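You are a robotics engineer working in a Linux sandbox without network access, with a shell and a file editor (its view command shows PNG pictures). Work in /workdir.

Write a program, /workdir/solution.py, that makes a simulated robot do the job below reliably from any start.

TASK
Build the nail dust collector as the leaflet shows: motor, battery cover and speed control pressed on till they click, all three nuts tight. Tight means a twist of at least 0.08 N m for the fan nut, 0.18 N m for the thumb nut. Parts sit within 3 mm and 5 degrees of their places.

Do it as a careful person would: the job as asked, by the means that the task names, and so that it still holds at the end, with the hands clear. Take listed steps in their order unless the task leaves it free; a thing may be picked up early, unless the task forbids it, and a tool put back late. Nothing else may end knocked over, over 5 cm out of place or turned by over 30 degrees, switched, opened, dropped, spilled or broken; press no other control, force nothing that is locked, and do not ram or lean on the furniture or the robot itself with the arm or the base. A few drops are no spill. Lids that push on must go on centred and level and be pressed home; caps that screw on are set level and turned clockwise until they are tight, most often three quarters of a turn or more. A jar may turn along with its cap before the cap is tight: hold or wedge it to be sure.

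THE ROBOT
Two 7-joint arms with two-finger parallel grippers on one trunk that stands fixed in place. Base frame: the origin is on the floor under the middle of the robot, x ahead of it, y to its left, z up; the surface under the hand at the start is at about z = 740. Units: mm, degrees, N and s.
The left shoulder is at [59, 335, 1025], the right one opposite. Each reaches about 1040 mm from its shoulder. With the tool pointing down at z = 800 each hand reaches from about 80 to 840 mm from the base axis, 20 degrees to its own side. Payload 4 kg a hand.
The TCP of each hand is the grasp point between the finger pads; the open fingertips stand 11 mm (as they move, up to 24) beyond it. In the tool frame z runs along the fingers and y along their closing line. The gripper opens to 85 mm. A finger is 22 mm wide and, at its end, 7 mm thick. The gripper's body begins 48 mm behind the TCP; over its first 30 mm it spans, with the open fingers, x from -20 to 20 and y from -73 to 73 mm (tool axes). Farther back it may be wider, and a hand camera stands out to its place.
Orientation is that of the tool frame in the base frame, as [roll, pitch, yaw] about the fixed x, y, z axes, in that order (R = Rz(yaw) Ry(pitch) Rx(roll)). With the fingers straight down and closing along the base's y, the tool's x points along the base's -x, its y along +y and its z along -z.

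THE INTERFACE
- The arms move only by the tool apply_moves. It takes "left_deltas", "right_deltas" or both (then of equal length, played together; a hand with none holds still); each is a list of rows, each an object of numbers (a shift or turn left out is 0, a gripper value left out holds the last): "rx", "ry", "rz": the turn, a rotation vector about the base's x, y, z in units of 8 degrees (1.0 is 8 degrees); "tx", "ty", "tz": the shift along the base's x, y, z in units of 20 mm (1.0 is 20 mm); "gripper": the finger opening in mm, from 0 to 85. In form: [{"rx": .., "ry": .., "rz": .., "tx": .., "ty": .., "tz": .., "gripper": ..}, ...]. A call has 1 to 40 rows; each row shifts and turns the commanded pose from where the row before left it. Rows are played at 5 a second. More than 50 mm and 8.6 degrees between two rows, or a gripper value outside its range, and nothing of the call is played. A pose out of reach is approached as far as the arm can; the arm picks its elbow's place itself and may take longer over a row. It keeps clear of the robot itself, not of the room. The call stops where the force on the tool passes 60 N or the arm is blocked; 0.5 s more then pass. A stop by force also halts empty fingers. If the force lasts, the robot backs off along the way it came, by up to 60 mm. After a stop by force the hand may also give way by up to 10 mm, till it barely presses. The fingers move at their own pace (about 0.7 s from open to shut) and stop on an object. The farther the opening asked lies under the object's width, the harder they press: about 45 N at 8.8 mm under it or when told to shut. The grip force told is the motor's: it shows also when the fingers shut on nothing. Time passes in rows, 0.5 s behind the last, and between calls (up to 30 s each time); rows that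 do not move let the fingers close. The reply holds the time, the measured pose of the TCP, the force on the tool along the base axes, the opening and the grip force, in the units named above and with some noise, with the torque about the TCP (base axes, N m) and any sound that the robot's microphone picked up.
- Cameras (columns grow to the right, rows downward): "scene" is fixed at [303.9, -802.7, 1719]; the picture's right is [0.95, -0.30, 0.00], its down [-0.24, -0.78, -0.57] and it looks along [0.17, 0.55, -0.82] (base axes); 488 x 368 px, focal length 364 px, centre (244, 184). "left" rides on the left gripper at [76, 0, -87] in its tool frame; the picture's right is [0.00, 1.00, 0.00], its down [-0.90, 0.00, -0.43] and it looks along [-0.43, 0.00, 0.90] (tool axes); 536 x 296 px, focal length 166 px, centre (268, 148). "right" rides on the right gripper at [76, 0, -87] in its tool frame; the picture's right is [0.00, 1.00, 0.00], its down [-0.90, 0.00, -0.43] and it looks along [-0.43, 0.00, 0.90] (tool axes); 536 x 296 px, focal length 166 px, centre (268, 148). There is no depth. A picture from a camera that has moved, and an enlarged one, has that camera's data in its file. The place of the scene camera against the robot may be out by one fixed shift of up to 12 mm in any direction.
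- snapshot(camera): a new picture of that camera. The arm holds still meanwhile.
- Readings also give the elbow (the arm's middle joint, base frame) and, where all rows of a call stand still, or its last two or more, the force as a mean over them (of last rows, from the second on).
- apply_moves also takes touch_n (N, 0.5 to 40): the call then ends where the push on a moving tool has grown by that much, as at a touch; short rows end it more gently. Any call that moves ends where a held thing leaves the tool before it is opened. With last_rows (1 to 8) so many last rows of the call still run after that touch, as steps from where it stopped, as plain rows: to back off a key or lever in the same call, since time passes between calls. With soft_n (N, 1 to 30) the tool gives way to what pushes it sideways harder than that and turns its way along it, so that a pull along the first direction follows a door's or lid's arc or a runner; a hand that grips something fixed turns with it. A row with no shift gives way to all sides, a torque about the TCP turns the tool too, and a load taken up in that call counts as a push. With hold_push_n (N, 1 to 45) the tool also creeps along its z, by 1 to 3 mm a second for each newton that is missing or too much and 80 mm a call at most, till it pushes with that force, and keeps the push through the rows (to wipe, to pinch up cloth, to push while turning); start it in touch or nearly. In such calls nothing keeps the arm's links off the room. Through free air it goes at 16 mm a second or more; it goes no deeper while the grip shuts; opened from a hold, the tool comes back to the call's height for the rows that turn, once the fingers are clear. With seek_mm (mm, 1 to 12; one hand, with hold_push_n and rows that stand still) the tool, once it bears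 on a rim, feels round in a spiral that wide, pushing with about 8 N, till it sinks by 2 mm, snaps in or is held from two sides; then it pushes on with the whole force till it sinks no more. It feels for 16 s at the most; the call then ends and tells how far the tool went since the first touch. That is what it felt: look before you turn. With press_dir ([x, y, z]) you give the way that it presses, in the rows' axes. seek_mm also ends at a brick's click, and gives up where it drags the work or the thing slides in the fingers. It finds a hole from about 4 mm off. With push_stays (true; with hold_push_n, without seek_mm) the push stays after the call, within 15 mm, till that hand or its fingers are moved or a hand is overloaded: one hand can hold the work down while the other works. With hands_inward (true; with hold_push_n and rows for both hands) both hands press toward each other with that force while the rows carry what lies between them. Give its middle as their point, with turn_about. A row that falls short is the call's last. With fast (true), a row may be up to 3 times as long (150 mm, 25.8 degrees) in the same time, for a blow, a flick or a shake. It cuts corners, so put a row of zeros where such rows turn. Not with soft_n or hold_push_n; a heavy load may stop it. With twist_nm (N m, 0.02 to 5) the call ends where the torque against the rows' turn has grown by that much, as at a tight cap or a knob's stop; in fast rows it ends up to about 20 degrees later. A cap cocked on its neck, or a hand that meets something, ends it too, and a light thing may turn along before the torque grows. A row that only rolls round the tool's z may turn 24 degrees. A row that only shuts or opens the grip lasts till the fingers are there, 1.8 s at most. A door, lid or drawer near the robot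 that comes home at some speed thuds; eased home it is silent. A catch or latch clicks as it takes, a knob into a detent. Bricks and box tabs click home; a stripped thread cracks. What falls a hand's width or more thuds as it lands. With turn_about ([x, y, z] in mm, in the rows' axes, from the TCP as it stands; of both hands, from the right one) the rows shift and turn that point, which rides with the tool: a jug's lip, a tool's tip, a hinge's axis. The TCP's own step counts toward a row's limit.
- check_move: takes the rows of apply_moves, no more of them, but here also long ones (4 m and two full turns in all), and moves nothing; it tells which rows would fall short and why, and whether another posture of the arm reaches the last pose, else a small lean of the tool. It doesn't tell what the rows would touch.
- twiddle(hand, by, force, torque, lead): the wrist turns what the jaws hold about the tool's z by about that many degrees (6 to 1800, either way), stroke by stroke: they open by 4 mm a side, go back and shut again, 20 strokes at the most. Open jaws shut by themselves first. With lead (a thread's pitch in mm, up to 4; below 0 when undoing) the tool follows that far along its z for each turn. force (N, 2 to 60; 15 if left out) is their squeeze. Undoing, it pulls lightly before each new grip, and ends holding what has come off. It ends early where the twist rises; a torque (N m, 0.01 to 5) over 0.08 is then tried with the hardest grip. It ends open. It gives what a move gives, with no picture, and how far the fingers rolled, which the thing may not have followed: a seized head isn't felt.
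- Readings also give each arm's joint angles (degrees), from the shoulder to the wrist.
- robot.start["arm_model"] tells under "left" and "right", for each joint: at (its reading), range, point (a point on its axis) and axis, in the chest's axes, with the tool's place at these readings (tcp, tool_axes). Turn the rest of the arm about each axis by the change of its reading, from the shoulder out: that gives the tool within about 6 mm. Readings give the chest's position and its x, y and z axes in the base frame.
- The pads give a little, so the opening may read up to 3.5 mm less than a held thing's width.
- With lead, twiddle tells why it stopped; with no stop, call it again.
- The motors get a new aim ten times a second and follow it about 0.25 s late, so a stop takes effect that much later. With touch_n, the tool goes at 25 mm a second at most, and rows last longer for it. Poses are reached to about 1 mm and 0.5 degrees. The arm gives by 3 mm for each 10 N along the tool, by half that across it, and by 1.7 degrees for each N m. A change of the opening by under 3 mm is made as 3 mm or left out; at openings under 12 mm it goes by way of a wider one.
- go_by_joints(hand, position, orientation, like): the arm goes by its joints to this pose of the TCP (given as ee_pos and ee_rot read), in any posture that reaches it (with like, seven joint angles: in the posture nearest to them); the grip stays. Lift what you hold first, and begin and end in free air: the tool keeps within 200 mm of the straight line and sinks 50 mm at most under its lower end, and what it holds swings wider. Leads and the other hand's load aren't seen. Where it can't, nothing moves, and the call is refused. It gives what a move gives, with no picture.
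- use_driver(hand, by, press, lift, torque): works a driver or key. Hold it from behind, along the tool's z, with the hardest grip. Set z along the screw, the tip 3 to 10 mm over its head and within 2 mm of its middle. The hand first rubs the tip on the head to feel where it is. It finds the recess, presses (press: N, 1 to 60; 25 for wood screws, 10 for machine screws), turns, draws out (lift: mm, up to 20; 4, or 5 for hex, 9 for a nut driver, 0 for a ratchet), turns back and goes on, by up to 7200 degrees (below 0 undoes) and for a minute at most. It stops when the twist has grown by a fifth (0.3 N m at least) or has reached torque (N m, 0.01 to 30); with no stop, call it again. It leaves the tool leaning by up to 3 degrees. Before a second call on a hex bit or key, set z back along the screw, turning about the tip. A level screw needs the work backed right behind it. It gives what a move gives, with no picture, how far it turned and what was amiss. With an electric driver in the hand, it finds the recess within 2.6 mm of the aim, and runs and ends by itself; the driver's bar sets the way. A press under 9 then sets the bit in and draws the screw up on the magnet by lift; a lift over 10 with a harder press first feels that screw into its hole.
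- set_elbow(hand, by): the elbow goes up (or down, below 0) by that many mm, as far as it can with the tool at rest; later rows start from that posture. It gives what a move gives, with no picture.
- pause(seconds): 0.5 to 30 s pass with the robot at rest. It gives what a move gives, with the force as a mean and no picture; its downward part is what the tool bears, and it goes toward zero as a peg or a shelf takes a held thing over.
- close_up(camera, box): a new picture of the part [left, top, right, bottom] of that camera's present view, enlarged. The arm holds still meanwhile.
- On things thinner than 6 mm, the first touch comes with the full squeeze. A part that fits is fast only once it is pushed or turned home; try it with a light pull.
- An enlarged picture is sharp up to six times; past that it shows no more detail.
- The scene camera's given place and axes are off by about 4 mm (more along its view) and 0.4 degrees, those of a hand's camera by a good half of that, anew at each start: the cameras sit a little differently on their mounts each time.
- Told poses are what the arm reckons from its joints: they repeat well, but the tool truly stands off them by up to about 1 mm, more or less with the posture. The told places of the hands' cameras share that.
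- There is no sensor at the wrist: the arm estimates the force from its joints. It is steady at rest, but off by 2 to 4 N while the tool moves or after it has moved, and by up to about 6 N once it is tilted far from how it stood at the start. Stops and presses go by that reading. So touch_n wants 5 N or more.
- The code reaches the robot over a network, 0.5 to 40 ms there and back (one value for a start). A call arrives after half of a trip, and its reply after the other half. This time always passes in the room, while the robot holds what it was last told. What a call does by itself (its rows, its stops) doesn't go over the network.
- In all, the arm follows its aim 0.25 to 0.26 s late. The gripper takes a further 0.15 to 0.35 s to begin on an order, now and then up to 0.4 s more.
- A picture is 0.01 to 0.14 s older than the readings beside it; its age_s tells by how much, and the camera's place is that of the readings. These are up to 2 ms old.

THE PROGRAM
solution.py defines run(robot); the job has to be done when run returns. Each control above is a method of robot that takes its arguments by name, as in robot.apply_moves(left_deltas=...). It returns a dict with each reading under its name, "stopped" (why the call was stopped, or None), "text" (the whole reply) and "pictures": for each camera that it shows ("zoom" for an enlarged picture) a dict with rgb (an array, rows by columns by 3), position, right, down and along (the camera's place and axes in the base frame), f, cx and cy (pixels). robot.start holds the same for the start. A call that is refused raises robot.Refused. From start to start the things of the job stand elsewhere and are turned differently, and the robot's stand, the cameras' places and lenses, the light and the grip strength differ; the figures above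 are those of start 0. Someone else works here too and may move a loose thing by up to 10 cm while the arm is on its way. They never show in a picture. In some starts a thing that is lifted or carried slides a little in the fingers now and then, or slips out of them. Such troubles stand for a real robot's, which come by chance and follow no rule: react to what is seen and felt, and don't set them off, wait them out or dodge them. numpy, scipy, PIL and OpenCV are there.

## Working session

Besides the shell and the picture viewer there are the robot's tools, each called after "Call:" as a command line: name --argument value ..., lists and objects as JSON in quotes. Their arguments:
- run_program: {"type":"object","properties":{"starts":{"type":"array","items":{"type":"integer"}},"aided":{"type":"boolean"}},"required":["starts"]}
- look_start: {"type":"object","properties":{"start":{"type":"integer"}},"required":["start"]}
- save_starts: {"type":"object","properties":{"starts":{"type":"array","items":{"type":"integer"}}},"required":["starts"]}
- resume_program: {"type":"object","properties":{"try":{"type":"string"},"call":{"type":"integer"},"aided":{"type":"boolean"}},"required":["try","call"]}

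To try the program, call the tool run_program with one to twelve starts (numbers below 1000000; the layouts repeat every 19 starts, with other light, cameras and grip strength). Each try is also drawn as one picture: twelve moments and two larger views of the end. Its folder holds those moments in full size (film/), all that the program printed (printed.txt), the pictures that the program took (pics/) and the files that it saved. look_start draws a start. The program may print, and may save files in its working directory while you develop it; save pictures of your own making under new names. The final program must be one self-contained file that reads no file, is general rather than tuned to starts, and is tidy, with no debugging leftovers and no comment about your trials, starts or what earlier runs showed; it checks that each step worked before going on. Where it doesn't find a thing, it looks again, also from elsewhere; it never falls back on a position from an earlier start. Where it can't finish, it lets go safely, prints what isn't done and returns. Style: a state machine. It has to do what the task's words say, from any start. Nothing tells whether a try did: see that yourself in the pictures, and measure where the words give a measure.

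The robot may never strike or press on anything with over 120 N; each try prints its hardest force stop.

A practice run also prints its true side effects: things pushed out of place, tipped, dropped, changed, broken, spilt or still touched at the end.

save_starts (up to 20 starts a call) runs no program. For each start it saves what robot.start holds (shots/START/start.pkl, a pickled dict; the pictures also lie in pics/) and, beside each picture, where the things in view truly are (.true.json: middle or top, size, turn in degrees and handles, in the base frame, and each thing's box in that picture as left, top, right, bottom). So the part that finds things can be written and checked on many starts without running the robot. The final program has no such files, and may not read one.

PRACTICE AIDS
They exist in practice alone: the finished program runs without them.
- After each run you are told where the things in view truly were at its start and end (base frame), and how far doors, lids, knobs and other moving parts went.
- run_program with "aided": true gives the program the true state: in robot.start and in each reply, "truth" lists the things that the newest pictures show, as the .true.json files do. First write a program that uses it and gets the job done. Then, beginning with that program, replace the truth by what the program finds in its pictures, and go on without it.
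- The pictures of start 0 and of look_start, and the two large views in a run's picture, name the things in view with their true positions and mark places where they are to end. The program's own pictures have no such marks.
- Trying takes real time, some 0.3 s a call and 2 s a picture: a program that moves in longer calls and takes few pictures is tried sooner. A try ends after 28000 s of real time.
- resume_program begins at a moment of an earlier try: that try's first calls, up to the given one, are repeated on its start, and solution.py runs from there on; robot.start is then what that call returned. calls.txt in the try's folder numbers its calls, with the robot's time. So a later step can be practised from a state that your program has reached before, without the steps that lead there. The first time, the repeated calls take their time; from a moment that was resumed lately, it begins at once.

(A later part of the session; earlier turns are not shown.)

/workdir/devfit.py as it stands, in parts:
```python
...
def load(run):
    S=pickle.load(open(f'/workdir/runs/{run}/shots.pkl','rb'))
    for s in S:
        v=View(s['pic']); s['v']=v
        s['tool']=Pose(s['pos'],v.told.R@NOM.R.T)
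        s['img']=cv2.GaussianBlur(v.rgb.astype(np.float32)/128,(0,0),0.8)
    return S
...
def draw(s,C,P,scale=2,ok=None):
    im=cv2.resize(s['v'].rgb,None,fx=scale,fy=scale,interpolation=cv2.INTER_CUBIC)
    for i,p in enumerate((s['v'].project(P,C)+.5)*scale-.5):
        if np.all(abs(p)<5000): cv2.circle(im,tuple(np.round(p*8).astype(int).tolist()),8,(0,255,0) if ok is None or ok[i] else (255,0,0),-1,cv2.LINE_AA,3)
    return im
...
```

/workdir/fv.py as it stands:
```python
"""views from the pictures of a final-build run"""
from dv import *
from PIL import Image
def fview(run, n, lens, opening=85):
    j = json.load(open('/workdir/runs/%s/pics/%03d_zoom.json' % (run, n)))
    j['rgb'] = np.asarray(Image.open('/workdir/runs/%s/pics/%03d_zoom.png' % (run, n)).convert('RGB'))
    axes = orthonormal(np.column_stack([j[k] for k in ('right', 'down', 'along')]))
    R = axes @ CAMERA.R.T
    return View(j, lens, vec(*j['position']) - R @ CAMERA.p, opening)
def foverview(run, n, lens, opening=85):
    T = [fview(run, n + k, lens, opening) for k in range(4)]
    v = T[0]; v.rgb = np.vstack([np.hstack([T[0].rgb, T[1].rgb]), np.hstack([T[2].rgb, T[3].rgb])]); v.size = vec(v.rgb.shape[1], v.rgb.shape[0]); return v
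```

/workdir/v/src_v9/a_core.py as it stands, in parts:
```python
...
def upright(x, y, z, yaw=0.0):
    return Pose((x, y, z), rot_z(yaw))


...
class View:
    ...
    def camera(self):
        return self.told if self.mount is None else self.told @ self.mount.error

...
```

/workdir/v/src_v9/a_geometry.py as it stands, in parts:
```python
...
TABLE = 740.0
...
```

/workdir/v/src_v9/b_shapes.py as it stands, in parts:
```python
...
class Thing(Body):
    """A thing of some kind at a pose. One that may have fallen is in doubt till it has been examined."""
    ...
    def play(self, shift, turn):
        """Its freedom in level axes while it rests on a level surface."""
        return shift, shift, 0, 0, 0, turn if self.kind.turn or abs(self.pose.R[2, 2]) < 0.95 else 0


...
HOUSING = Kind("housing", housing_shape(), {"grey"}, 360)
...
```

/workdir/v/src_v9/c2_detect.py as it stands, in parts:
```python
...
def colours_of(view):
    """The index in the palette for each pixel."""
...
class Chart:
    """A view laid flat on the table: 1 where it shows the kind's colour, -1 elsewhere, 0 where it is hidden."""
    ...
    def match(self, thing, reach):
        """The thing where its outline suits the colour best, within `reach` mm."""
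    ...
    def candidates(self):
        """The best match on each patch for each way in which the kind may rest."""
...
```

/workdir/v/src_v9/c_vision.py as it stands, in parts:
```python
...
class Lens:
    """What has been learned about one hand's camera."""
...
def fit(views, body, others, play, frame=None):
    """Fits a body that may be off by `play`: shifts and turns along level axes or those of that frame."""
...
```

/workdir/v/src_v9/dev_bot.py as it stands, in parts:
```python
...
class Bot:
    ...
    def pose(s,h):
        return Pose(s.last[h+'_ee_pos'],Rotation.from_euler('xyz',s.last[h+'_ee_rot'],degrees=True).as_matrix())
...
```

Call:
run_program --starts '[103,106,107,108,109,110,111,112,113,114,115,116]' --aided false

```text
start 103: the program ran to its end; ended at 1446 s after 920 calls; force stops 0; side effects: none; picture: runs/056_start103/film.png
truly, at the start (base frame, mm): fan wheel middle [408.0, 311.0, 748.0], turned 113.0 degrees; battery middle [683.0, 12.0, 772.0], turned 120.0 degrees; battery middle [681.0, -32.0, 772.0], turned 59.0 degrees; battery middle [352.0, -149.0, 772.0], turned -55.0 degrees; pleated filter middle [457.0, -146.0, 752.0], turned -63.0 degrees; pleated filter middle [462.0, -278.0, 752.0], turned -95.0 degrees; top grille middle [599.0, 314.0, 748.0], turned 99.0 degrees; wrist pad middle [423.0, -418.0, 755.0], turned -93.0 degrees; fan motor middle [334.0, -8.0, 758.0], turned -1.0 degrees; fan nut middle [313.0, 62.0, 746.0], turned 24.0 degrees; battery cover middle [609.0, -292.0, 756.0], turned -61.0 degrees; speed control middle [300.0, -105.0, 748.0], turned 153.0 degrees; thumb nut middle [303.0, 325.0, 746.0], turned -175.0 degrees; thumb nut middle [345.0, 137.0, 746.0], turned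 -153.0 degrees; collector housing middle [515.0, 49.0, 788.0], turned -90.0 degrees; battery rack middle [605.0, -160.0, 751.0], turned -90.0 degrees
truly, at the end (base frame, mm): fan wheel middle [538.0, 83.0, 773.0], turned 55.0 degrees; battery middle [564.0, -40.0, 777.0], turned 60.0 degrees; battery middle [540.0, -41.0, 777.0], turned 31.0 degrees; battery middle [588.0, -40.0, 777.0], turned -22.0 degrees; pleated filter middle [538.0, 49.0, 809.0], turned 91.0 degrees; pleated filter middle [538.0, 119.0, 809.0], turned -89.0 degrees; top grille middle [538.0, 83.0, 831.0], turned 91.0 degrees; wrist pad middle [437.0, 82.0, 807.0], turned 91.0 degrees; fan motor middle [538.0, 84.0, 768.0], turned 161.0 degrees; fan nut middle [538.0, 84.0, 787.0], turned 157.0 degrees; battery cover middle [564.0, -40.0, 799.0], turned -89.0 degrees; speed control middle [493.0, -41.0, 790.0], turned 109.0 degrees; thumb nut middle [539.0, 6.0, 832.0], turned -84.0 degrees; thumb nut middle [537.0, 162.0, 832.0], turned -35.0 degrees
the fan motor is in
the fan wheel is in
the fan nut is in
the battery is in
the battery is in
the battery is in
the battery cover is in
the speed control is in
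the filter is in
the filter is in
the grille is in
the thumb nut is in
the thumb nut is in
the wrist pad is in
The dust collector is built.

start 106: the program ran to its end; ended at 1337 s after 855 calls; force stops 0; side effects: none; picture: runs/056_start106/film.png
truly, at the start (base frame, mm): fan wheel middle [433.0, 377.0, 748.0], turned -6.0 degrees; battery middle [361.0, -156.0, 772.0], turned 139.0 degrees; battery middle [589.0, -340.0, 772.0], turned 47.0 degrees; battery middle [709.0, -218.0, 772.0], turned 20.0 degrees; pleated filter middle [528.0, -202.0, 752.0], turned -83.0 degrees; pleated filter middle [486.0, -319.0, 752.0], turned -73.0 degrees; top grille middle [629.0, 248.0, 748.0], turned -31.0 degrees; wrist pad middle [508.0, -489.0, 755.0], turned 131.0 degrees; fan motor middle [417.0, 160.0, 758.0], turned -18.0 degrees; fan nut middle [380.0, 223.0, 746.0], turned 145.0 degrees; battery cover middle [690.0, -364.0, 756.0], turned 43.0 degrees; speed control middle [408.0, -57.0, 748.0], turned 0.0 degrees; thumb nut middle [401.0, 54.0, 746.0], turned -131.0 degrees; thumb nut middle [350.0, 163.0, 746.0], turned -31.0 degrees; collector housing middle [565.0, -1.0, 788.0], turned -90.0 degrees
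truly, at the end (base frame, mm): fan wheel middle [589.0, 35.0, 772.0], turned -84.0 degrees; battery middle [635.0, -90.0, 777.0], turned 168.0 degrees; battery middle [611.0, -90.0, 777.0], turned 48.0 degrees; battery middle [588.0, -90.0, 777.0], turned 7.0 degrees; pleated filter middle [587.0, -1.0, 809.0], turned -90.0 degrees; pleated filter middle [587.0, 68.0, 809.0], turned 90.0 degrees; top grille middle [588.0, 33.0, 831.0], turned -90.0 degrees; wrist pad middle [486.0, 34.0, 807.0], turned -90.0 degrees; fan motor middle [587.0, 34.0, 768.0], turned -9.0 degrees; fan nut middle [587.0, 34.0, 787.0], turned -120.0 degrees; battery cover middle [611.0, -90.0, 799.0], turned 90.0 degrees; speed control middle [540.0, -90.0, 790.0], turned -45.0 degrees; thumb nut middle [588.0, 112.0, 832.0], turned -7.0 degrees; thumb nut middle [587.0, -44.0, 832.0], turned 78.0 degrees
the fan motor is in
the fan wheel is in
the fan motor has come loose
the fan nut is in
the battery is in
the battery is in
the battery is in
the battery cover is in
the speed control is in
the filter is in
the filter is in
the grille is in
the thumb nut is in
the thumb nut is in
the wrist pad is in
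The dust collector is built.

start 107: the program ran to its end; ended at 1381 s after 876 calls; force stops 0; side effects: none; picture: runs/056_start107/film.png
truly, at the start (base frame, mm): fan wheel middle [416.0, 69.0, 748.0], turned -45.0 degrees; battery middle [405.0, -252.0, 772.0], turned 114.0 degrees; battery middle [700.0, -242.0, 772.0], turned -76.0 degrees; battery middle [539.0, -554.0, 772.0], turned 84.0 degrees; pleated filter middle [436.0, -346.0, 752.0], turned -81.0 degrees; pleated filter middle [501.0, -464.0, 752.0], turned -82.0 degrees; top grille middle [696.0, 128.0, 748.0], turned 178.0 degrees; wrist pad middle [613.0, -647.0, 755.0], turned 160.0 degrees; fan motor middle [491.0, 239.0, 758.0], turned 128.0 degrees; fan nut middle [429.0, -103.0, 746.0], turned 116.0 degrees; battery cover middle [655.0, -504.0, 756.0], turned -127.0 degrees; speed control middle [385.0, -496.0, 748.0], turned -122.0 degrees; thumb nut middle [523.0, 40.0, 746.0], turned -173.0 degrees; thumb nut middle [556.0, -329.0, 746.0], turned 37.0 degrees; collector housing middle [565.0, -151.0, 788.0], turned -90.0 degrees; battery rack middle [655.0, -360.0, 751.0], turned -90.0 degrees
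truly, at the end (base frame, mm): fan wheel middle [588.0, -118.0, 773.0], turned 128.0 degrees; battery middle [585.0, -241.0, 777.0], turned 98.0 degrees; battery middle [609.0, -242.0, 777.0], turned -78.0 degrees; battery middle [633.0, -243.0, 777.0], turned 128.0 degrees; pleated filter middle [587.0, -152.0, 809.0], turned 88.0 degrees; pleated filter middle [589.0, -82.0, 809.0], turned 88.0 degrees; top grille middle [589.0, -118.0, 831.0], turned 88.0 degrees; wrist pad middle [487.0, -115.0, 807.0], turned -92.0 degrees; fan motor middle [588.0, -117.0, 768.0], turned 124.0 degrees; fan nut middle [588.0, -117.0, 787.0], turned 39.0 degrees; battery cover middle [609.0, -242.0, 799.0], turned -92.0 degrees; speed control middle [538.0, -240.0, 790.0], turned -93.0 degrees; thumb nut middle [590.0, -39.0, 832.0], turned -49.0 degrees; thumb nut middle [586.0, -195.0, 832.0], turned 112.0 degrees
the fan motor is in
the fan wheel is in
the fan motor has come loose
the fan motor has come loose
the fan motor has come loose
the fan motor has come loose
the fan nut is in
the battery is in
the battery is in
the battery is in
the battery cover is in
the speed control is in
the filter is in
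the filter is in
the grille is in
the thumb nut is in
the thumb nut is in
the wrist pad is in
The dust collector is built.

start 108: the program ran to its end; ended at 1377 s after 876 calls; force stops 0; side effects: none; picture: runs/056_start108/film.png
truly, at the start (base frame, mm): fan wheel middle [390.0, 344.0, 748.0], turned 144.0 degrees; battery middle [677.0, -8.0, 772.0], turned -113.0 degrees; battery middle [550.0, -291.0, 772.0], turned 177.0 degrees; battery middle [343.0, -91.0, 772.0], turned 105.0 degrees; pleated filter middle [433.0, -259.0, 752.0], turned -86.0 degrees; pleated filter middle [440.0, -355.0, 752.0], turned -90.0 degrees; top grille middle [598.0, 330.0, 748.0], turned 34.0 degrees; wrist pad middle [469.0, -488.0, 755.0], turned -54.0 degrees; fan motor middle [582.0, 177.0, 758.0], turned -64.0 degrees; fan nut middle [316.0, 50.0, 746.0], turned -15.0 degrees; battery cover middle [641.0, -403.0, 756.0], turned 12.0 degrees; speed control middle [330.0, -32.0, 748.0], turned 134.0 degrees; thumb nut middle [653.0, -77.0, 746.0], turned 51.0 degrees; thumb nut middle [292.0, -326.0, 746.0], turned -79.0 degrees; collector housing middle [515.0, -51.0, 788.0], turned -90.0 degrees; battery rack middle [605.0, -260.0, 751.0], turned -90.0 degrees
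truly, at the end (base frame, mm): fan wheel middle [538.0, -16.0, 773.0], turned 84.0 degrees; battery middle [586.0, -140.0, 777.0], turned -128.0 degrees; battery middle [538.0, -140.0, 777.0], turned 177.0 degrees; battery middle [563.0, -140.0, 777.0], turned 166.0 degrees; pleated filter middle [539.0, -51.0, 809.0], turned -90.0 degrees; pleated filter middle [539.0, 18.0, 809.0], turned 90.0 degrees; top grille middle [540.0, -17.0, 831.0], turned -90.0 degrees; wrist pad middle [438.0, -16.0, 807.0], turned 90.0 degrees; fan motor middle [539.0, -16.0, 768.0], turned -103.0 degrees; fan nut middle [539.0, -16.0, 787.0], turned 101.0 degrees; battery cover middle [563.0, -140.0, 799.0], turned 90.0 degrees; speed control middle [492.0, -140.0, 790.0], turned 89.0 degrees; thumb nut middle [539.0, 62.0, 832.0], turned 140.0 degrees; thumb nut middle [539.0, -94.0, 832.0], turned 79.0 degrees
the fan motor is in
the fan wheel is in
the fan motor has come loose
the fan nut is in
the battery is in
the battery is in
the battery is in
the battery cover is in
the speed control is in
the filter is in
the filter is in
the grille is in
the thumb nut is in
the thumb nut is in
the wrist pad is in
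The dust collector is built.

start 109: the program ran to its end; ended at 1652 s after 1006 calls; force stops 0; side effects: none; picture: runs/056_start109/film.png
truly, at the start (base frame, mm): fan wheel middle [542.0, 396.0, 748.0], turned 121.0 degrees; battery middle [405.0, -191.0, 772.0], turned -112.0 degrees; battery middle [440.0, -49.0, 772.0], turned 34.0 degrees; battery middle [645.0, -269.0, 772.0], turned 32.0 degrees; pleated filter middle [501.0, -205.0, 752.0], turned -87.0 degrees; pleated filter middle [530.0, -309.0, 752.0], turned -86.0 degrees; top grille middle [768.0, 336.0, 748.0], turned -129.0 degrees; wrist pad middle [580.0, -444.0, 755.0], turned -50.0 degrees; fan motor middle [416.0, 166.0, 758.0], turned 111.0 degrees; fan nut middle [774.0, -67.0, 746.0], turned 78.0 degrees; battery cover middle [797.0, -344.0, 756.0], turned -69.0 degrees; speed control middle [497.0, 168.0, 748.0], turned 117.0 degrees; thumb nut middle [617.0, 156.0, 746.0], turned -31.0 degrees; thumb nut middle [650.0, -170.0, 746.0], turned -96.0 degrees; collector housing middle [615.0, -1.0, 788.0], turned -90.0 degrees; battery rack middle [705.0, -210.0, 751.0], turned -90.0 degrees
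truly, at the end (base frame, mm): fan wheel middle [638.0, 34.0, 772.0], turned 57.0 degrees; battery middle [639.0, -90.0, 777.0], turned -144.0 degrees; battery middle [661.0, -91.0, 777.0], turned 5.0 degrees; battery middle [686.0, -90.0, 777.0], turned 46.0 degrees; pleated filter middle [639.0, 69.0, 809.0], turned -90.0 degrees; pleated filter middle [639.0, -1.0, 809.0], turned 89.0 degrees; top grille middle [639.0, 33.0, 831.0], turned 89.0 degrees; wrist pad middle [538.0, 34.0, 807.0], turned 89.0 degrees; fan motor middle [639.0, 34.0, 768.0], turned -59.0 degrees; battery cover middle [662.0, -90.0, 799.0], turned -90.0 degrees; speed control middle [591.0, -90.0, 790.0], turned 27.0 degrees; thumb nut middle [640.0, 112.0, 832.0], turned -22.0 degrees; thumb nut middle [638.0, -44.0, 832.0], turned -40.0 degrees
the fan motor is in
the fan wheel is in
the fan nut is in
the battery is in
the battery is in
the battery is in
carry: the part slipped out of the fingers
the battery cover is in
the speed control is in
the filter is in
the filter is in
the grille is in
the thumb nut is in
the thumb nut is in
carry: the part slipped out of the fingers
the wrist pad is in
The dust collector is built.

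start 110: the program ran to its end; ended at 1493 s after 945 calls; force stops 0; side effects: none; picture: runs/056_start110/film.png
truly, at the start (base frame, mm): fan wheel middle [370.0, 351.0, 748.0], turned -76.0 degrees; battery middle [507.0, -259.0, 772.0], turned 172.0 degrees; battery middle [522.0, 162.0, 772.0], turned -3.0 degrees; battery middle [652.0, -317.0, 772.0], turned -61.0 degrees; pleated filter middle [399.0, -187.0, 752.0], turned -93.0 degrees; pleated filter middle [296.0, -403.0, 752.0], turned 2.0 degrees; top grille middle [575.0, 363.0, 748.0], turned 149.0 degrees; wrist pad middle [503.0, -457.0, 755.0], turned -176.0 degrees; fan motor middle [309.0, 174.0, 758.0], turned -69.0 degrees; fan nut middle [351.0, 241.0, 746.0], turned -125.0 degrees; battery cover middle [415.0, -313.0, 756.0], turned 97.0 degrees; speed control middle [326.0, -104.0, 748.0], turned 178.0 degrees; thumb nut middle [573.0, 195.0, 746.0], turned 157.0 degrees; thumb nut middle [306.0, -3.0, 746.0], turned 66.0 degrees; collector housing middle [465.0, -1.0, 788.0], turned -90.0 degrees; battery rack middle [555.0, -210.0, 751.0], turned -90.0 degrees
truly, at the end (base frame, mm): fan wheel middle [487.0, 36.0, 772.0], turned -145.0 degrees; battery middle [512.0, -86.0, 777.0], turned 169.0 degrees; battery middle [536.0, -87.0, 777.0], turned 37.0 degrees; battery middle [487.0, -87.0, 777.0], turned -66.0 degrees; pleated filter middle [487.0, 72.0, 809.0], turned -90.0 degrees; pleated filter middle [488.0, 3.0, 808.0], turned 91.0 degrees; top grille middle [488.0, 38.0, 831.0], turned 90.0 degrees; wrist pad middle [386.0, 37.0, 807.0], turned -90.0 degrees; fan motor middle [487.0, 37.0, 768.0], turned 74.0 degrees; fan nut middle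 [487.0, 37.0, 787.0], turned -34.0 degrees; battery cover middle [512.0, -87.0, 799.0], turned 90.0 degrees; speed control middle [441.0, -87.0, 790.0], turned -107.0 degrees; thumb nut middle [488.0, -41.0, 832.0], turned -171.0 degrees; thumb nut middle [487.0, 115.0, 832.0], turned 172.0 degrees; battery rack middle [555.0, -210.0, 751.0], turned -90.0 degrees
the fan motor is in
the fan wheel is in
the fan nut is in
the battery is in
carry: the part slipped out of the fingers
the battery is in
the battery is in
the battery cover is in
the speed control is in
the filter is in
the filter is in
the grille is in
the thumb nut is in
the thumb nut is in
the wrist pad is in
The dust collector is built.

start 111: the program ran to its end; ended at 1320 s after 829 calls; force stops 0; side effects: none; picture: runs/056_start111/film.png
truly, at the start (base frame, mm): fan wheel middle [363.0, 295.0, 748.0], turned 96.0 degrees; battery middle [324.0, -58.0, 772.0], turned -74.0 degrees; battery middle [680.0, -34.0, 772.0], turned -25.0 degrees; battery middle [343.0, -147.0, 772.0], turned 90.0 degrees; pleated filter middle [461.0, -273.0, 752.0], turned -153.0 degrees; pleated filter middle [329.0, -277.0, 752.0], turned -161.0 degrees; top grille middle [604.0, 169.0, 748.0], turned 4.0 degrees; wrist pad middle [544.0, -537.0, 755.0], turned -50.0 degrees; fan motor middle [360.0, 113.0, 758.0], turned -138.0 degrees; fan nut middle [660.0, 14.0, 746.0], turned -50.0 degrees; battery cover middle [698.0, -379.0, 756.0], turned -108.0 degrees; speed control middle [380.0, -93.0, 748.0], turned -158.0 degrees; thumb nut middle [332.0, 34.0, 746.0], turned -24.0 degrees; thumb nut middle [384.0, -2.0, 746.0], turned -140.0 degrees; collector housing middle [515.0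, -51.0, 788.0], turned -90.0 degrees; battery rack middle [605.0, -260.0, 751.0], turned -90.0 degrees
truly, at the end (base frame, mm): fan wheel middle [538.0, -14.0, 773.0], turned 46.0 degrees; battery middle [563.0, -138.0, 777.0], turned -54.0 degrees; battery middle [540.0, -138.0, 777.0], turned 58.0 degrees; pleated filter middle [538.0, 21.0, 809.0], turned -89.0 degrees; pleated filter middle [539.0, -49.0, 809.0], turned -90.0 degrees; top grille middle [539.0, -14.0, 831.0], turned -89.0 degrees; wrist pad middle [437.0, -15.0, 807.0], turned 90.0 degrees; fan motor middle [538.0, -14.0, 768.0], turned -56.0 degrees; fan nut middle [538.0, -14.0, 787.0], turned 51.0 degrees; battery cover middle [563.0, -138.0, 799.0], turned -89.0 degrees; speed control middle [492.0, -138.0, 790.0], turned -157.0 degrees; thumb nut middle [538.0, 64.0, 832.0], turned 107.0 degrees; thumb nut middle [539.0, -92.0, 832.0], turned -64.0 degrees
carry: the part slipped out of the fingers
the fan motor is in
the fan wheel is in
the fan motor has come loose
the fan nut is in
the battery is in
the battery is in
the battery is in
the battery cover is in
the speed control is in
the filter is in
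the filter has slid in the fingers
the filter is in
the grille is in
the thumb nut is in
the thumb nut is in
the wrist pad is in
The dust collector is built.

start 112: the program ran to its end; ended at 1787 s after 1173 calls; force stops 0; side effects: none; picture: runs/056_start112/film.png
truly, at the start (base frame, mm): fan wheel middle [496.0, 357.0, 748.0], turned -149.0 degrees; battery middle [643.0, -235.0, 772.0], turned -131.0 degrees; battery middle [427.0, -140.0, 772.0], turned -118.0 degrees; battery middle [797.0, 134.0, 772.0], turned -105.0 degrees; pleated filter middle [570.0, -397.0, 752.0], turned 11.0 degrees; pleated filter middle [540.0, -255.0, 752.0], turned -90.0 degrees; top grille middle [694.0, 318.0, 748.0], turned 166.0 degrees; wrist pad middle [420.0, -247.0, 755.0], turned -77.0 degrees; fan motor middle [475.0, 71.0, 758.0], turned -69.0 degrees; fan nut middle [378.0, 296.0, 746.0], turned 10.0 degrees; battery cover middle [593.0, -161.0, 756.0], turned 135.0 degrees; speed control middle [440.0, 223.0, 748.0], turned 100.0 degrees; thumb nut middle [478.0, -31.0, 746.0], turned -98.0 degrees; thumb nut middle [419.0, -17.0, 746.0], turned -152.0 degrees; collector housing middle [615.0, 49.0, 788.0], turned -90.0 degrees
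truly, at the end (base frame, mm): fan wheel middle [639.0, 84.0, 772.0], turned 148.0 degrees; battery middle [663.0, -40.0, 777.0], turned 137.0 degrees; battery middle [186.0, 4.0, 55.0], turned 62.0 degrees; battery middle [687.0, -40.0, 777.0], turned 166.0 degrees; pleated filter middle [570.0, -397.0, 752.0], turned 11.0 degrees; pleated filter middle [540.0, -255.0, 752.0], turned -90.0 degrees; top grille middle [694.0, 318.0, 748.0], turned 166.0 degrees; wrist pad middle [420.0, -247.0, 755.0], turned -77.0 degrees; fan motor middle [639.0, 84.0, 768.0], turned -137.0 degrees; fan nut middle [639.0, 84.0, 787.0], turned 108.0 degrees; battery cover middle [593.0, -161.0, 756.0], turned 135.0 degrees; speed control middle [440.0, 223.0, 748.0], turned 100.0 degrees; thumb nut middle [478.0, -31.0, 746.0], turned -98.0 degrees; thumb nut middle [419.0, -17.0, 746.0], turned -152.0 degrees; dust collector leaflet middle [947.0, 94.0, 873.0], turned -89.0 degrees; collector housing middle [614.0, 49.0, 788.0], turned -90.0 degrees
the fan motor is in
the fan wheel is in
the fan nut is in
carry: the part slipped out of the fingers
carry: the part slipped out of the fingers
examine: what seemed to be the battery could not be made out
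the battery is in
the battery is in
examine: what seemed to be the battery could not be made out
examine: what seemed to be the battery could not be made out
examine: what seemed to be the battery could not be made out
examine: what seemed to be the battery could not be made out
examine: what seemed to be the battery could not be made out
examine: what seemed to be the battery could not be made out
examine: what seemed to be the battery could not be made out
examine: what seemed to be the battery could not be made out
examine: what seemed to be the battery could not be made out
examine: what seemed to be the battery could not be made out
examine: what seemed to be the battery could not be made out
examine: what seemed to be the battery could not be made out
survey: the battery was not found
Not done: battery, battery cover, speed control, filter, filter, grille, thumb nut, thumb nut, wrist pad (the battery was not found).

start 113: the program ran to its end; ended at 1796 s after 1099 calls; force stops 0; side effects: none; picture: runs/056_start113/film.png
truly, at the start (base frame, mm): fan wheel middle [486.0, 381.0, 748.0], turned 66.0 degrees; battery middle [719.0, -311.0, 772.0], turned -16.0 degrees; battery middle [773.0, -126.0, 772.0], turned -159.0 degrees; battery middle [484.0, -405.0, 772.0], turned -86.0 degrees; pleated filter middle [482.0, -141.0, 752.0], turned -91.0 degrees; pleated filter middle [541.0, -251.0, 752.0], turned -72.0 degrees; top grille middle [691.0, 312.0, 748.0], turned 67.0 degrees; wrist pad middle [566.0, -355.0, 755.0], turned -2.0 degrees; fan motor middle [417.0, 59.0, 758.0], turned 52.0 degrees; fan nut middle [536.0, 205.0, 746.0], turned -158.0 degrees; battery cover middle [422.0, -310.0, 756.0], turned 162.0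 degrees; speed control middle [480.0, 6.0, 748.0], turned -135.0 degrees; thumb nut middle [445.0, 276.0, 746.0], turned -108.0 degrees; thumb nut middle [419.0, 206.0, 746.0], turned -81.0 degrees; collector housing middle [615.0, 49.0, 788.0], turned -90.0 degrees; battery rack middle [705.0, -160.0, 751.0], turned -90.0 degrees
truly, at the end (base frame, mm): fan wheel middle [640.0, 86.0, 772.0], turned 4.0 degrees; battery middle [688.0, -39.0, 777.0], turned 14.0 degrees; battery middle [639.0, -39.0, 777.0], turned -155.0 degrees; pleated filter middle [642.0, 120.0, 809.0], turned -91.0 degrees; pleated filter middle [641.0, 51.0, 809.0], turned 89.0 degrees; top grille middle [640.0, 86.0, 831.0], turned -91.0 degrees; wrist pad middle [540.0, 86.0, 807.0], turned 89.0 degrees; fan motor middle [641.0, 85.0, 768.0], turned 54.0 degrees; fan nut middle [641.0, 85.0, 787.0], turned 25.0 degrees; battery cover middle [664.0, -39.0, 799.0], turned 90.0 degrees; speed control middle [593.0, -38.0, 790.0], turned -136.0 degrees; thumb nut middle [642.0, 163.0, 832.0], turned -11.0 degrees; thumb nut middle [640.0, 7.0, 832.0], turned -50.0 degrees
grasp: the fan motor was not where it had been seen
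grasp: the part slipped out of the fingers
the fan motor is in
the fan wheel is in
the fan nut is in
the battery is in
the battery is in
the battery is in
the battery cover is in
the speed control is in
the filter is in
the filter is in
the grille is in
the thumb nut is in
carry: the part slipped out of the fingers
the thumb nut is in
the wrist pad is in
The dust collector is built.

start 114: the program ran to its end; ended at 1414 s after 870 calls; force stops 0; side effects: none; picture: runs/056_start114/film.png
truly, at the start (base frame, mm): fan wheel middle [488.0, 206.0, 748.0], turned -98.0 degrees; battery middle [667.0, -492.0, 772.0], turned -144.0 degrees; battery middle [727.0, -326.0, 772.0], turned 129.0 degrees; battery middle [706.0, -244.0, 772.0], turned -23.0 degrees; pleated filter middle [440.0, -329.0, 752.0], turned -86.0 degrees; pleated filter middle [546.0, -444.0, 752.0], turned -82.0 degrees; top grille middle [686.0, 168.0, 748.0], turned -127.0 degrees; wrist pad middle [447.0, -537.0, 755.0], turned -171.0 degrees; fan motor middle [722.0, -36.0, 758.0], turned -83.0 degrees; fan nut middle [401.0, 95.0, 746.0], turned 82.0 degrees; battery cover middle [661.0, -658.0, 756.0], turned 134.0 degrees; speed control middle [369.0, -189.0, 748.0], turned -146.0 degrees; thumb nut middle [510.0, 10.0, 746.0], turned 77.0 degrees; thumb nut middle [432.0, -92.0, 746.0], turned 42.0 degrees; collector housing middle [565.0, -151.0, 788.0], turned -90.0 degrees
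truly, at the end (base frame, mm): fan wheel middle [588.0, -115.0, 772.0], turned 78.0 degrees; battery middle [637.0, -239.0, 777.0], turned -114.0 degrees; battery middle [613.0, -239.0, 777.0], turned 128.0 degrees; battery middle [589.0, -239.0, 777.0], turned -23.0 degrees; pleated filter middle [590.0, -149.0, 809.0], turned 90.0 degrees; pleated filter middle [589.0, -81.0, 809.0], turned 90.0 degrees; top grille middle [589.0, -115.0, 831.0], turned 90.0 degrees; wrist pad middle [488.0, -115.0, 807.0], turned -90.0 degrees; fan motor middle [589.0, -115.0, 768.0], turned -37.0 degrees; fan nut middle [589.0, -115.0, 787.0], turned 53.0 degrees; battery cover middle [613.0, -239.0, 799.0], turned 90.0 degrees; speed control middle [542.0, -239.0, 790.0], turned -176.0 degrees; thumb nut middle [590.0, -37.0, 832.0], turned -112.0 degrees; thumb nut middle [589.0, -193.0, 832.0], turned 165.0 degrees
the fan motor is in
the fan wheel is in
the fan motor has come loose
the fan motor has come loose
the fan nut is in
the battery is in
the battery is in
the battery is in
the battery cover is in
the speed control is in
the filter is in
the filter is in
the grille is in
the thumb nut is in
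the thumb nut is in
the wrist pad is in
The dust collector is built.

start 115: the program ran to its end; ended at 1366 s after 861 calls; force stops 0; side effects: none; picture: runs/056_start115/film.png
truly, at the start (base frame, mm): fan wheel middle [425.0, 405.0, 748.0], turned -82.0 degrees; battery middle [719.0, 70.0, 772.0], turned -153.0 degrees; battery middle [711.0, -77.0, 772.0], turned -80.0 degrees; battery middle [792.0, -299.0, 772.0], turned -118.0 degrees; pleated filter middle [504.0, -155.0, 752.0], turned -76.0 degrees; pleated filter middle [439.0, -274.0, 752.0], turned -109.0 degrees; top grille middle [651.0, 314.0, 748.0], turned -175.0 degrees; wrist pad middle [561.0, -433.0, 755.0], turned 177.0 degrees; fan motor middle [550.0, 464.0, 758.0], turned 37.0 degrees; fan nut middle [423.0, 43.0, 746.0], turned 26.0 degrees; battery cover middle [723.0, -283.0, 756.0], turned -31.0 degrees; speed control middle [441.0, 244.0, 748.0], turned 53.0 degrees; thumb nut middle [435.0, 301.0, 746.0], turned 27.0 degrees; thumb nut middle [373.0, -89.0, 746.0], turned -9.0 degrees; battery rack middle [655.0, -160.0, 751.0], turned -90.0 degrees; collector housing middle [565.0, 49.0, 788.0], turned -90.0 degrees
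truly, at the end (base frame, mm): fan wheel middle [589.0, 82.0, 772.0], turned -148.0 degrees; battery middle [632.0, -42.0, 777.0], turned -68.0 degrees; battery middle [585.0, -40.0, 777.0], turned -122.0 degrees; pleated filter middle [589.0, 118.0, 809.0], turned -92.0 degrees; pleated filter middle [587.0, 49.0, 809.0], turned -92.0 degrees; top grille middle [588.0, 85.0, 831.0], turned 88.0 degrees; wrist pad middle [488.0, 86.0, 807.0], turned -92.0 degrees; fan motor middle [588.0, 83.0, 768.0], turned -123.0 degrees; fan nut middle [588.0, 83.0, 787.0], turned 172.0 degrees; battery cover middle [609.0, -41.0, 799.0], turned -92.0 degrees; speed control middle [538.0, -39.0, 790.0], turned -9.0 degrees; thumb nut middle [586.0, 6.0, 832.0], turned 108.0 degrees; thumb nut middle [591.0, 162.0, 832.0], turned 144.0 degrees
the fan motor is in
the fan wheel is in
grasp: the fan nut was not where it had been seen
the fan nut is in
the battery is in
the battery is in
the battery is in
the battery cover is in
the speed control is in
the filter is in
the filter is in
the grille is in
the thumb nut is in
the thumb nut is in
the wrist pad is in
The dust collector is built.

start 116: the program ran to its end; ended at 1320 s after 789 calls; force stops 0; side effects: none; picture: runs/056_start116/film.png
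truly, at the start (base frame, mm): fan wheel middle [317.0, 454.0, 748.0], turned 98.0 degrees; battery middle [618.0, 143.0, 772.0], turned 164.0 degrees; battery middle [490.0, -115.0, 772.0], turned -91.0 degrees; battery middle [614.0, -171.0, 772.0], turned 54.0 degrees; pleated filter middle [368.0, -154.0, 752.0], turned -103.0 degrees; pleated filter middle [325.0, -284.0, 752.0], turned -110.0 degrees; top grille middle [585.0, 348.0, 748.0], turned 89.0 degrees; wrist pad middle [550.0, -374.0, 755.0], turned 118.0 degrees; fan motor middle [454.0, 439.0, 758.0], turned 15.0 degrees; fan nut middle [410.0, 208.0, 746.0], turned -77.0 degrees; battery cover middle [430.0, -384.0, 756.0], turned -89.0 degrees; speed control middle [263.0, -38.0, 748.0], turned 142.0 degrees; thumb nut middle [288.0, 124.0, 746.0], turned -83.0 degrees; thumb nut middle [304.0, 37.0, 746.0], turned -141.0 degrees; collector housing middle [465.0, 49.0, 788.0], turned -90.0 degrees; battery rack middle [555.0, -160.0, 751.0], turned -90.0 degrees
truly, at the end (base frame, mm): fan wheel middle [317.0, 454.0, 748.0], turned 98.0 degrees; battery middle [618.0, 143.0, 772.0], turned 164.0 degrees; battery middle [490.0, -115.0, 772.0], turned -91.0 degrees; battery middle [614.0, -171.0, 772.0], turned 54.0 degrees; pleated filter middle [368.0, -154.0, 752.0], turned -103.0 degrees; pleated filter middle [325.0, -284.0, 752.0], turned -110.0 degrees; top grille middle [585.0, 348.0, 748.0], turned 89.0 degrees; wrist pad middle [550.0, -374.0, 755.0], turned 118.0 degrees; fan motor middle [454.0, 439.0, 758.0], turned 15.0 degrees; fan nut middle [410.0, 208.0, 746.0], turned -77.0 degrees; battery cover middle [430.0, -384.0, 756.0], turned -89.0 degrees; speed control middle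 [263.0, -38.0, 748.0], turned 142.0 degrees; thumb nut middle [288.0, 124.0, 746.0], turned -83.0 degrees; thumb nut middle [304.0, 37.0, 746.0], turned -141.0 degrees
calibrate: the housing looked different from different sides
calibrate: the housing looked different from different sides
calibrate: the housing looked different from different sides
calibrate: the housing looked different from different sides
calibrate: the housing looked different from different sides
calibrate: the housing looked different from different sides
calibrate: the housing looked different from different sides
calibrate: the housing looked different from different sides
calibrate: the housing looked different from different sides
calibrate: the housing looked different from different sides
calibrate: the housing looked different from different sides
calibrate: the housing looked different from different sides
calibrate: the housing looked different from different sides
calibrate: the housing looked different from different sides
calibrate: the housing looked different from different sides
calibrate: the housing looked different from different sides
calibrate: the housing looked different from different sides
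calibrate: the housing looked different from different sides
calibrate: the housing looked different from different sides
calibrate: the housing looked different from different sides
Not done: fan motor, fan wheel, fan nut, battery, battery, battery, battery cover, speed control, filter, filter, grille, thumb nut, thumb nut, wrist pad (the housing looked different from different sides).
```

```bash
cd /workdir; python3 pm.py 056_start116 26 75 4 0.6; sed -n 76,215p src/c_vision.py
```

```text
(1284, 1062) 21
class Profiles:
    """The change of colour across each visible edge point of a body, `reach` mm to both sides."""

    def __init__(self, view, body, others, reach):
        eye, edges = view.camera.p, body.shape.edges
        points, tangents = body.pose(edges[:, :3]), edges[:, 3:6] @ body.pose.R.T
        across = np.cross(tangents, unit(points - eye))
        beside = unit(across) * edges[:, 6:]
        points = points + beside
        seen = (np.linalg.norm(across, axis=1) > 0.15) & (beside @ body.pose.R[:, 2] > -0.5)
        seen &= ~body.hides(points, eye, -0.8)
        seen[seen] = view.sees(points[seen], others)
        self.seen, self.points, self.across = seen, points[seen], unit(across[seen])
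        self.pixel = 1 / view.scale(body.pose.p)
        self.step = self.pixel / 2
        self.middle = math.ceil(reach / self.step) + 3
        self.offsets = np.arange(-self.middle, self.middle + 1) * self.step
        lines = self.points[:, None] + self.across[:, None] * self.offsets[:, None]
        colours = sum(sample(view.smooth, view.project(lines + tangents[seen, None] * side * self.pixel))
                      for side in (-1.5, 0, 1.5)) / 3
        change = np.linalg.norm(np.gradient(colours, axis=1), axis=2) / self.step
        self.change = change / (colours.mean((1, 2))[:, None] + 25) * max(self.pixel, 0.25)

    def levers(self, frame):
        """How each point's offset grows with the shifts and turns of that frame."""
        points, across = frame.inverse()(self.points), self.across @ frame.R
        return np.hstack([across, np.cross(points, across) * math.pi / 180])

    def nearest(self, reach):
        """The offset of the clearest edge near each point, and how clear it is."""
        rows, change = np.arange(len(self.points)), self.change
        peaks = np.zeros_like(change)
        peaks[:, 1:-1] = change[:, 1:-1] * (change[:, 1:-1] >= np.maximum(change[:, :-2], change[:, 2:]))
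        best = np.argmax(np.sqrt(peaks) * np.exp(-0.5 * (self.offsets / reach) ** 2), 1)
        best = np.clip(best, 1, len(self.offsets) - 2)
        before, peak, after = (change[rows, best + k] for k in (-1, 0, 1))
        part = 0.5 * (before - after) / np.minimum(before - 2 * peak + after, -1e-6)
        return self.offsets[best] + self.step * np.clip(part, -0.5, 0.5), clarity(peaks[rows, best])

    def scores(self, offsets, blur):
        """The summed clarity for each row of trial offsets."""
        spread = cv2.dilate(clarity(self.change), np.ones((1, 2 * int(blur / self.step) + 1), np.uint8))
        index = np.clip(np.rint(offsets / self.step).astype(int) + self.middle, 0, 2 * self.middle)
        return spread[np.arange(len(self.points)), index].sum(1)


def clarity(change):
    return change ** 2 / (change ** 2 + 0.08 ** 2)


def twist_pose(twist):
    return Pose(twist[:3], from_rotvec(twist[3:]))


def solve(levers, offsets, weights, start, noise):
    """Robust least squares that holds the unknowns, now at `start`, to about one."""
    step = np.zeros(len(start))
    for _ in range(4):
        w = weights / (1 + ((offsets - levers @ step) / noise) ** 2)
        w = w * 10 / max(w.sum(), 10) / noise ** 2
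        step = np.linalg.solve(levers.T @ (levers * w[:, None]) + np.eye(len(start)),
                               levers.T @ (w * offsets) - start)
    return start + step


@dataclass
class Fit:
    """A fitted pose, the share of the edges that is in view and the share of these that bears it out."""
    pose: Pose
    support: float = 0.0
    seen: float = 0.0


def fit(views, body, others, play, frame=None):
    """Fits a body that may be off by `play`: shifts and turns along level axes or those of that frame."""
    play, frame = vec(*play), frame or body.frame
    free = np.flatnonzero(play)
    sweep = play * vec(1, 1, 1, *[math.radians(body.shape.radius)] * 3)

    def moved(amounts):
        twist = np.zeros(6)
        twist[free] = amounts * play[free]
        pose = frame @ twist_pose(twist) @ frame.inverse() @ body.pose
        return Body(body.shape, Pose(pose.p, orthonormal(pose.R)))

    def measure(amounts, reach):
        found = [Profiles(view, moved(amounts), others, reach) for view in views]
        found = [f for f in found if len(f.points)]
        return found, [f.levers(frame)[:, free] * play[free] for f in found]

    amounts = np.zeros(len(free))
    found, levers = measure(amounts, norm(sweep))
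    in_view = sum(len(f.points) for f in found)
    if in_view < 10:
        return Fit(body.pose)
    grain = max(0.7, found[0].pixel, (np.prod(2 * sweep[free]) / min(14 ** len(free), 8000)) ** (1 / len(free)))
    trials = vec(*itertools.product(*(np.linspace(-1, 1, 2 * round(s / grain) + 1) * (s > grain / 2)
                                      for s in sweep[free])))
    scores = sum(f.scores(trials @ l.T, grain / 2) for f, l in zip(found, levers))
    amounts = trials[np.argmax(scores * (1 - 0.04 * (trials ** 2).mean(1)))]
    for reach in (1.5 * grain, 1.0, 0.6):
        reach = max(reach, 1.2 * found[0].pixel)
        found, levers = measure(amounts, 2 * reach)
        if not found:
            return Fit(body.pose)
        offsets, clear = (np.concatenate(c) for c in zip(*(f.nearest(reach) for f in found)))
        before, levers = amounts, np.vstack(levers)
        amounts = solve(levers, offsets, clear, before, reach / 2)
    left = offsets - levers @ (amounts - before)
    return Fit(moved(amounts).pose, float(np.mean(clear * (np.abs(left) < reach))),
               min(len(left), in_view) / len(body.shape.edges))


def calibrate(views, housing, others):
    """Corrects the camera's mount from views of the housing; returns the housing's fit."""
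    lens, amounts = views[0].lens, np.zeros(9)
    free, play = [0, 1, 5], vec(3, 3, 5, 0.4, 0.4, 0.4, 10, 10, 3)
    poses = [fit([view], housing, others, (15, 15, 12, 0, 0, 2.5)).pose for view in views]
    mount, start = lens.mount, poses[0].at_height(housing.pose.p[2])
    for reach, noise in ((1.2, 1.5), (1.5, 0.4), (1.0, 0.2), (0.8, 0.15), (0.6, 0.1)):
        levers, offsets, clear = [], [], []
        for view, pose in zip(views, poses):
            found = Profiles(view, Body(housing.shape, pose), others, 2 * reach)
            common = start @ twist_pose(vec(*amounts[6:8] * play[6:8], 0, 0, 0, amounts[8] * play[8]))
            apart = found.points - common(pose.inverse()(found.points))
            offset, weight = found.nearest(reach)
            levers.append(np.hstack([-found.levers(view.camera), found.levers(common)[:, free]]) * play)
            offsets.append(offset + np.sum(apart * found.across, 1))
            clear.append(weight)
        levers, offsets, clear = np.vstack(levers), np.concatenate(offsets), np.concatenate(clear)
        before = amounts
        amounts = solve(levers, offsets, clear, before, noise)
        lens.mount = mount @ twist_pose(amounts[:6] * play[:6])
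        poses = [start @ twist_pose(vec(*amounts[6:8] * play[6:8], 0, 0, 0, amounts[8] * play[8]))] * len(views)
    left = offsets - levers @ (amounts - before)
    return Fit(poses[0], float(np.mean(clear * (np.abs(left) < reach))))
```

View /workdir/v/a.png

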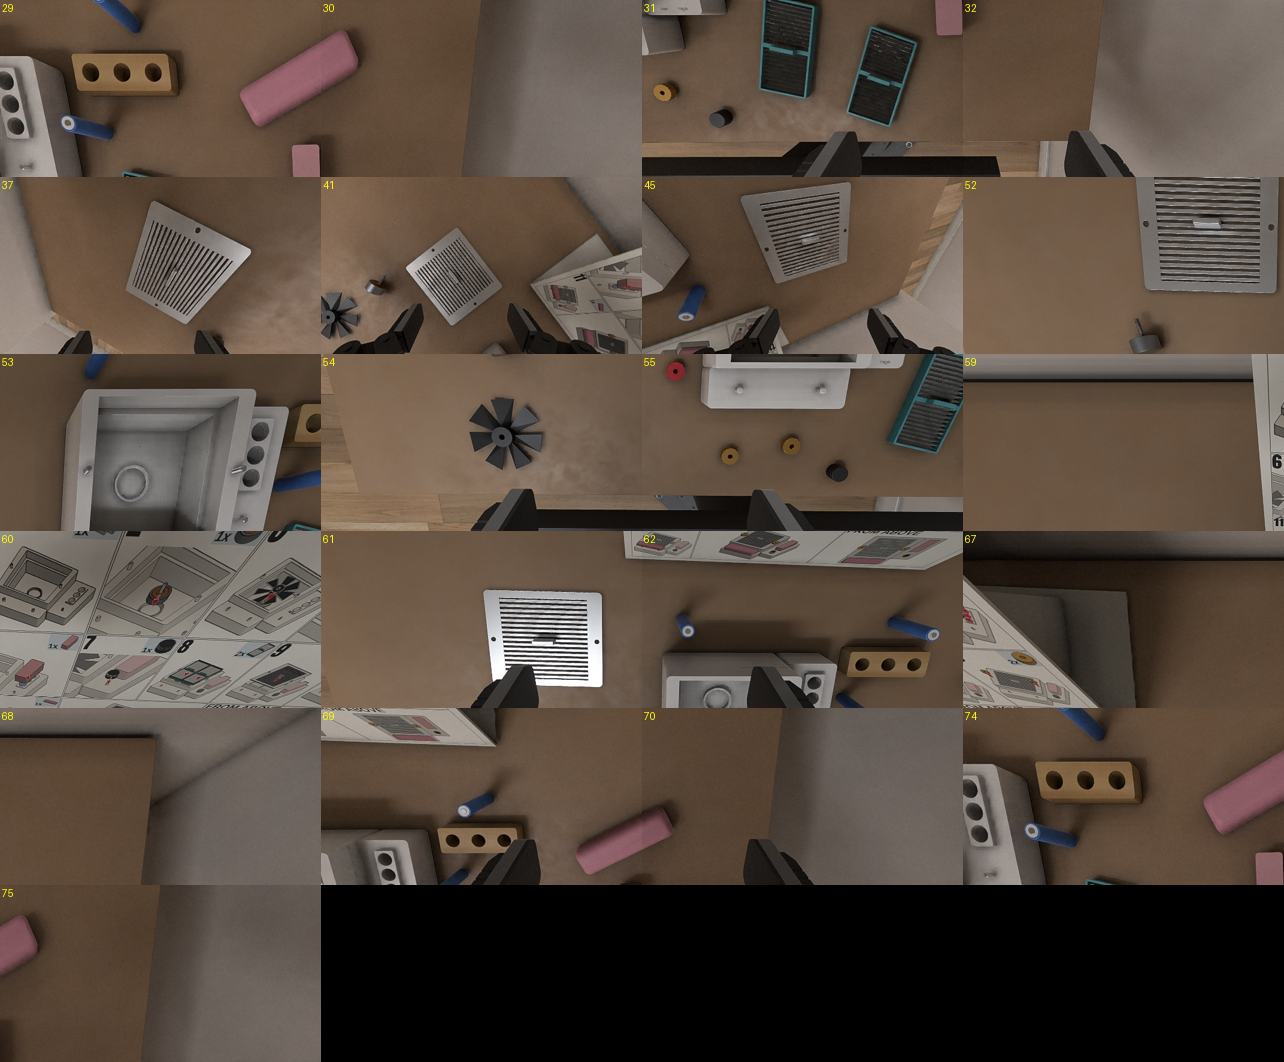

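```bash
cd /workdir; ls runs/056_start116/pics | grep zoom.png | head -24 | cut -c1-3 | tr '\n' ' '; cat > t_116.py <<'E'
from fv import *
import os
run = '056_start116'
ns = sorted(int(f[:3]) for f in os.listdir('runs/%s/pics' % run) if f.endswith('zoom.png') and f[3] == '_')
starts = [n for n in ns if all(n + k in ns for k in range(4)) and n - 1 not in ns]
L = {'left': Lens(), 'right': Lens()}
V = []
for n in starts[:8]:
    j = json.load(open('runs/%s/pics/%03d_zoom.json' % (run, n)))
    V.append(foverview(run, n, L['left' if j['position'][1] > -60 else 'right']))
    print(n, V[-1].camera.p)
ims = []
for views in (V[:4], V[4:8]):
    charts = [Chart(v, HOUSING, []) for v in views]
    for view, chart in zip(views, charts):
        for m in chart.candidates():
            t = m.thing; e = fit([view], t, [], t.play(1.5 * chart.cell + 1, math.degrees(2 * chart.cell / HOUSING.shape.radius)))
            t2 = Thing(HOUSING, e.pose)
            ev = sum(k.score - 0.2 * k.seen for k in (o.match(t2, 7) for o in charts))
            print(views.index(view), t.pose.p, 'yaw %.0f score %.2f seen %.2f | sup %.2f seen %.2f ev %.2f' % (t.pose.yaw, m.score, m.seen, e.support, e.seen, ev))
    print()
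H = Thing(HOUSING, upright(490, 84, TABLE, 0))
pal = np.uint8([[120, 90, 60], [200, 200, 200], [200, 150, 80], [255, 220, 0], [255, 0, 0], [255, 150, 200], [0, 0, 255], [0, 200, 200]])
for v in V[:4]:
    e = fit([v], H, [], H.play(8, 2)); e2 = fit([v], H, [], (15, 15, 12, 0, 0, 2.5)); m = Chart(v, HOUSING, []).match(H, 7); print('true', e.support, e.seen, e.pose.p, '| free z', e2.support, e2.pose.p, m.score, m.seen, v.lens.table_hue)
    ims += [cv2.resize(draw(v, Thing(HOUSING, e.pose), scale=1), None, fx=.6, fy=.6), cv2.resize(pal[colours_of(v)], None, fx=.6, fy=.6)]
Image.fromarray(np.vstack([np.hstack(ims[i:i + 2]) for i in range(0, 8, 2)])).save('v/a.png')
E
python3 t_116.py
```

```text
007 008 009 010 014 015 016 017 022 023 024 025 029 030 031 032 037 041 045 052 053 054 055 059 7 [ 419.6  251.3 1170.4]
14 [ 730.   201.8 1170.7]
22 [ 730.3 -399.3 1169.8]
29 [ 420.3 -400.2 1169.2]
52 [ 420.5  251.4 1170. ]
59 [ 729.9  202.3 1170.7]
67 [ 730.4 -399.4 1169.1]
74 [ 420.3 -399.3 1169.7]
0 [ 154.61 -141.65  740.  ] yaw -26 score 0.29 seen 0.70 | sup 0.13 seen 0.10 ev 0.03
0 [491.1   80.17 740.  ] yaw -1 score 0.84 seen 1.00 | sup 0.48 seen 0.99 ev 1.48
0 [664.9  333.54 740.  ] yaw -93 score 0.30 seen 0.43 | sup 0.60 seen 0.42 ev 0.23
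0 [275.06 351.69 740.  ] yaw -180 score 0.09 seen 0.77 | sup 0.09 seen 0.75 ev -0.06
1 [831.64 136.43 740.  ] yaw -1 score 0.43 seen 0.90 | sup 0.29 seen 0.96 ev 0.23
1 [485.12  82.71 740.  ] yaw -1 score 0.36 seen 0.41 | sup 0.83 seen 0.21 ev 1.46
1 [528.38 344.43 740.  ] yaw -180 score 0.30 seen 0.61 | sup 0.31 seen 0.52 ev 0.13
2 [ 768.84 -693.63  740.  ] yaw 95 score 0.29 seen 0.63 | sup 0.03 seen 0.64 ev 0.14
2 [ 742.69 -107.34  740.  ] yaw 177 score 0.33 seen 0.68 | sup 0.23 seen 0.54 ev 0.07
2 [436.57  19.47 740.  ] yaw -180 score 0.22 seen 0.24 | sup 0.55 seen 0.09 ev 0.60
3 [ 339.42 -722.2   740.  ] yaw -88 score 0.34 seen 0.69 | sup 0.02 seen 0.80 ev 0.15
3 [494.52  86.97 740.  ] yaw -1 score 0.28 seen 0.34 | sup 0.87 seen 0.24 ev 1.39

0 [  88.08 -145.24  740.  ] yaw -175 score 0.43 seen 0.66 | sup 0.78 seen 0.06 ev 0.13
0 [491.54  80.26 740.  ] yaw -1 score 0.85 seen 1.00 | sup 0.51 seen 0.99 ev 1.47
0 [116.55 172.65 740.  ] yaw -40 score 0.39 seen 0.77 | sup 0.94 seen 0.00 ev 0.24
0 [665.32 334.06 740.  ] yaw -93 score 0.31 seen 0.43 | sup 0.58 seen 0.41 ev 0.22
0 [274.85 352.31 740.  ] yaw -180 score 0.09 seen 0.77 | sup 0.08 seen 0.73 ev -0.06
1 [831.   136.12 740.  ] yaw -1 score 0.41 seen 0.89 | sup 0.27 seen 0.96 ev 0.24
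1 [484.41  80.36 740.  ] yaw -1 score 0.37 seen 0.42 | sup 0.82 seen 0.22 ev 1.46
1 [528.48 344.34 740.  ] yaw -180 score 0.31 seen 0.61 | sup 0.31 seen 0.57 ev 0.15
2 [ 768.3  -692.56  740.  ] yaw 95 score 0.28 seen 0.63 | sup 0.03 seen 0.64 ev 0.14
2 [791.91 -67.32 740.  ] yaw 85 score 0.35 seen 0.48 | sup 0.23 seen 0.52 ev 0.36
2 [436.81  18.55 740.  ] yaw -180 score 0.22 seen 0.24 | sup 0.53 seen 0.09 ev 0.59
3 [ 336.95 -718.12  740.  ] yaw -88 score 0.34 seen 0.70 | sup 0.05 seen 0.81 ev 0.14
3 [494.51  88.03 740.  ] yaw -1 score 0.28 seen 0.34 | sup 0.87 seen 0.24 ev 1.38

true 0.5024171754635397 0.9910514541387024 [488.73  79.67 740.  ] | free z 0.8432590374400938 [489.03  84.17 746.47] 0.9389894604682922 1.0 [0.2  0.21]
true 0.8316935743358841 0.232662192393736 [486.45  79.26 740.  ] | free z 0.9246325939750933 [489.65  83.55 746.58] 0.40299245715141296 0.42503249645233154 [0.2  0.21]
true 0.9684610739031821 0.18791946308724833 [486.47  88.43 740.  ] | free z 0.9674649905647817 [487.79  86.1  742.51] 0.20479297637939453 0.22073593735694885 [0.23 0.24]
true 0.8711704416785554 0.23937360178970918 [490.14  87.87 740.  ] | free z 0.9726326021098172 [488.94  84.01 744.28] 0.31577029824256897 0.33564892411231995 [0.23 0.24]
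```

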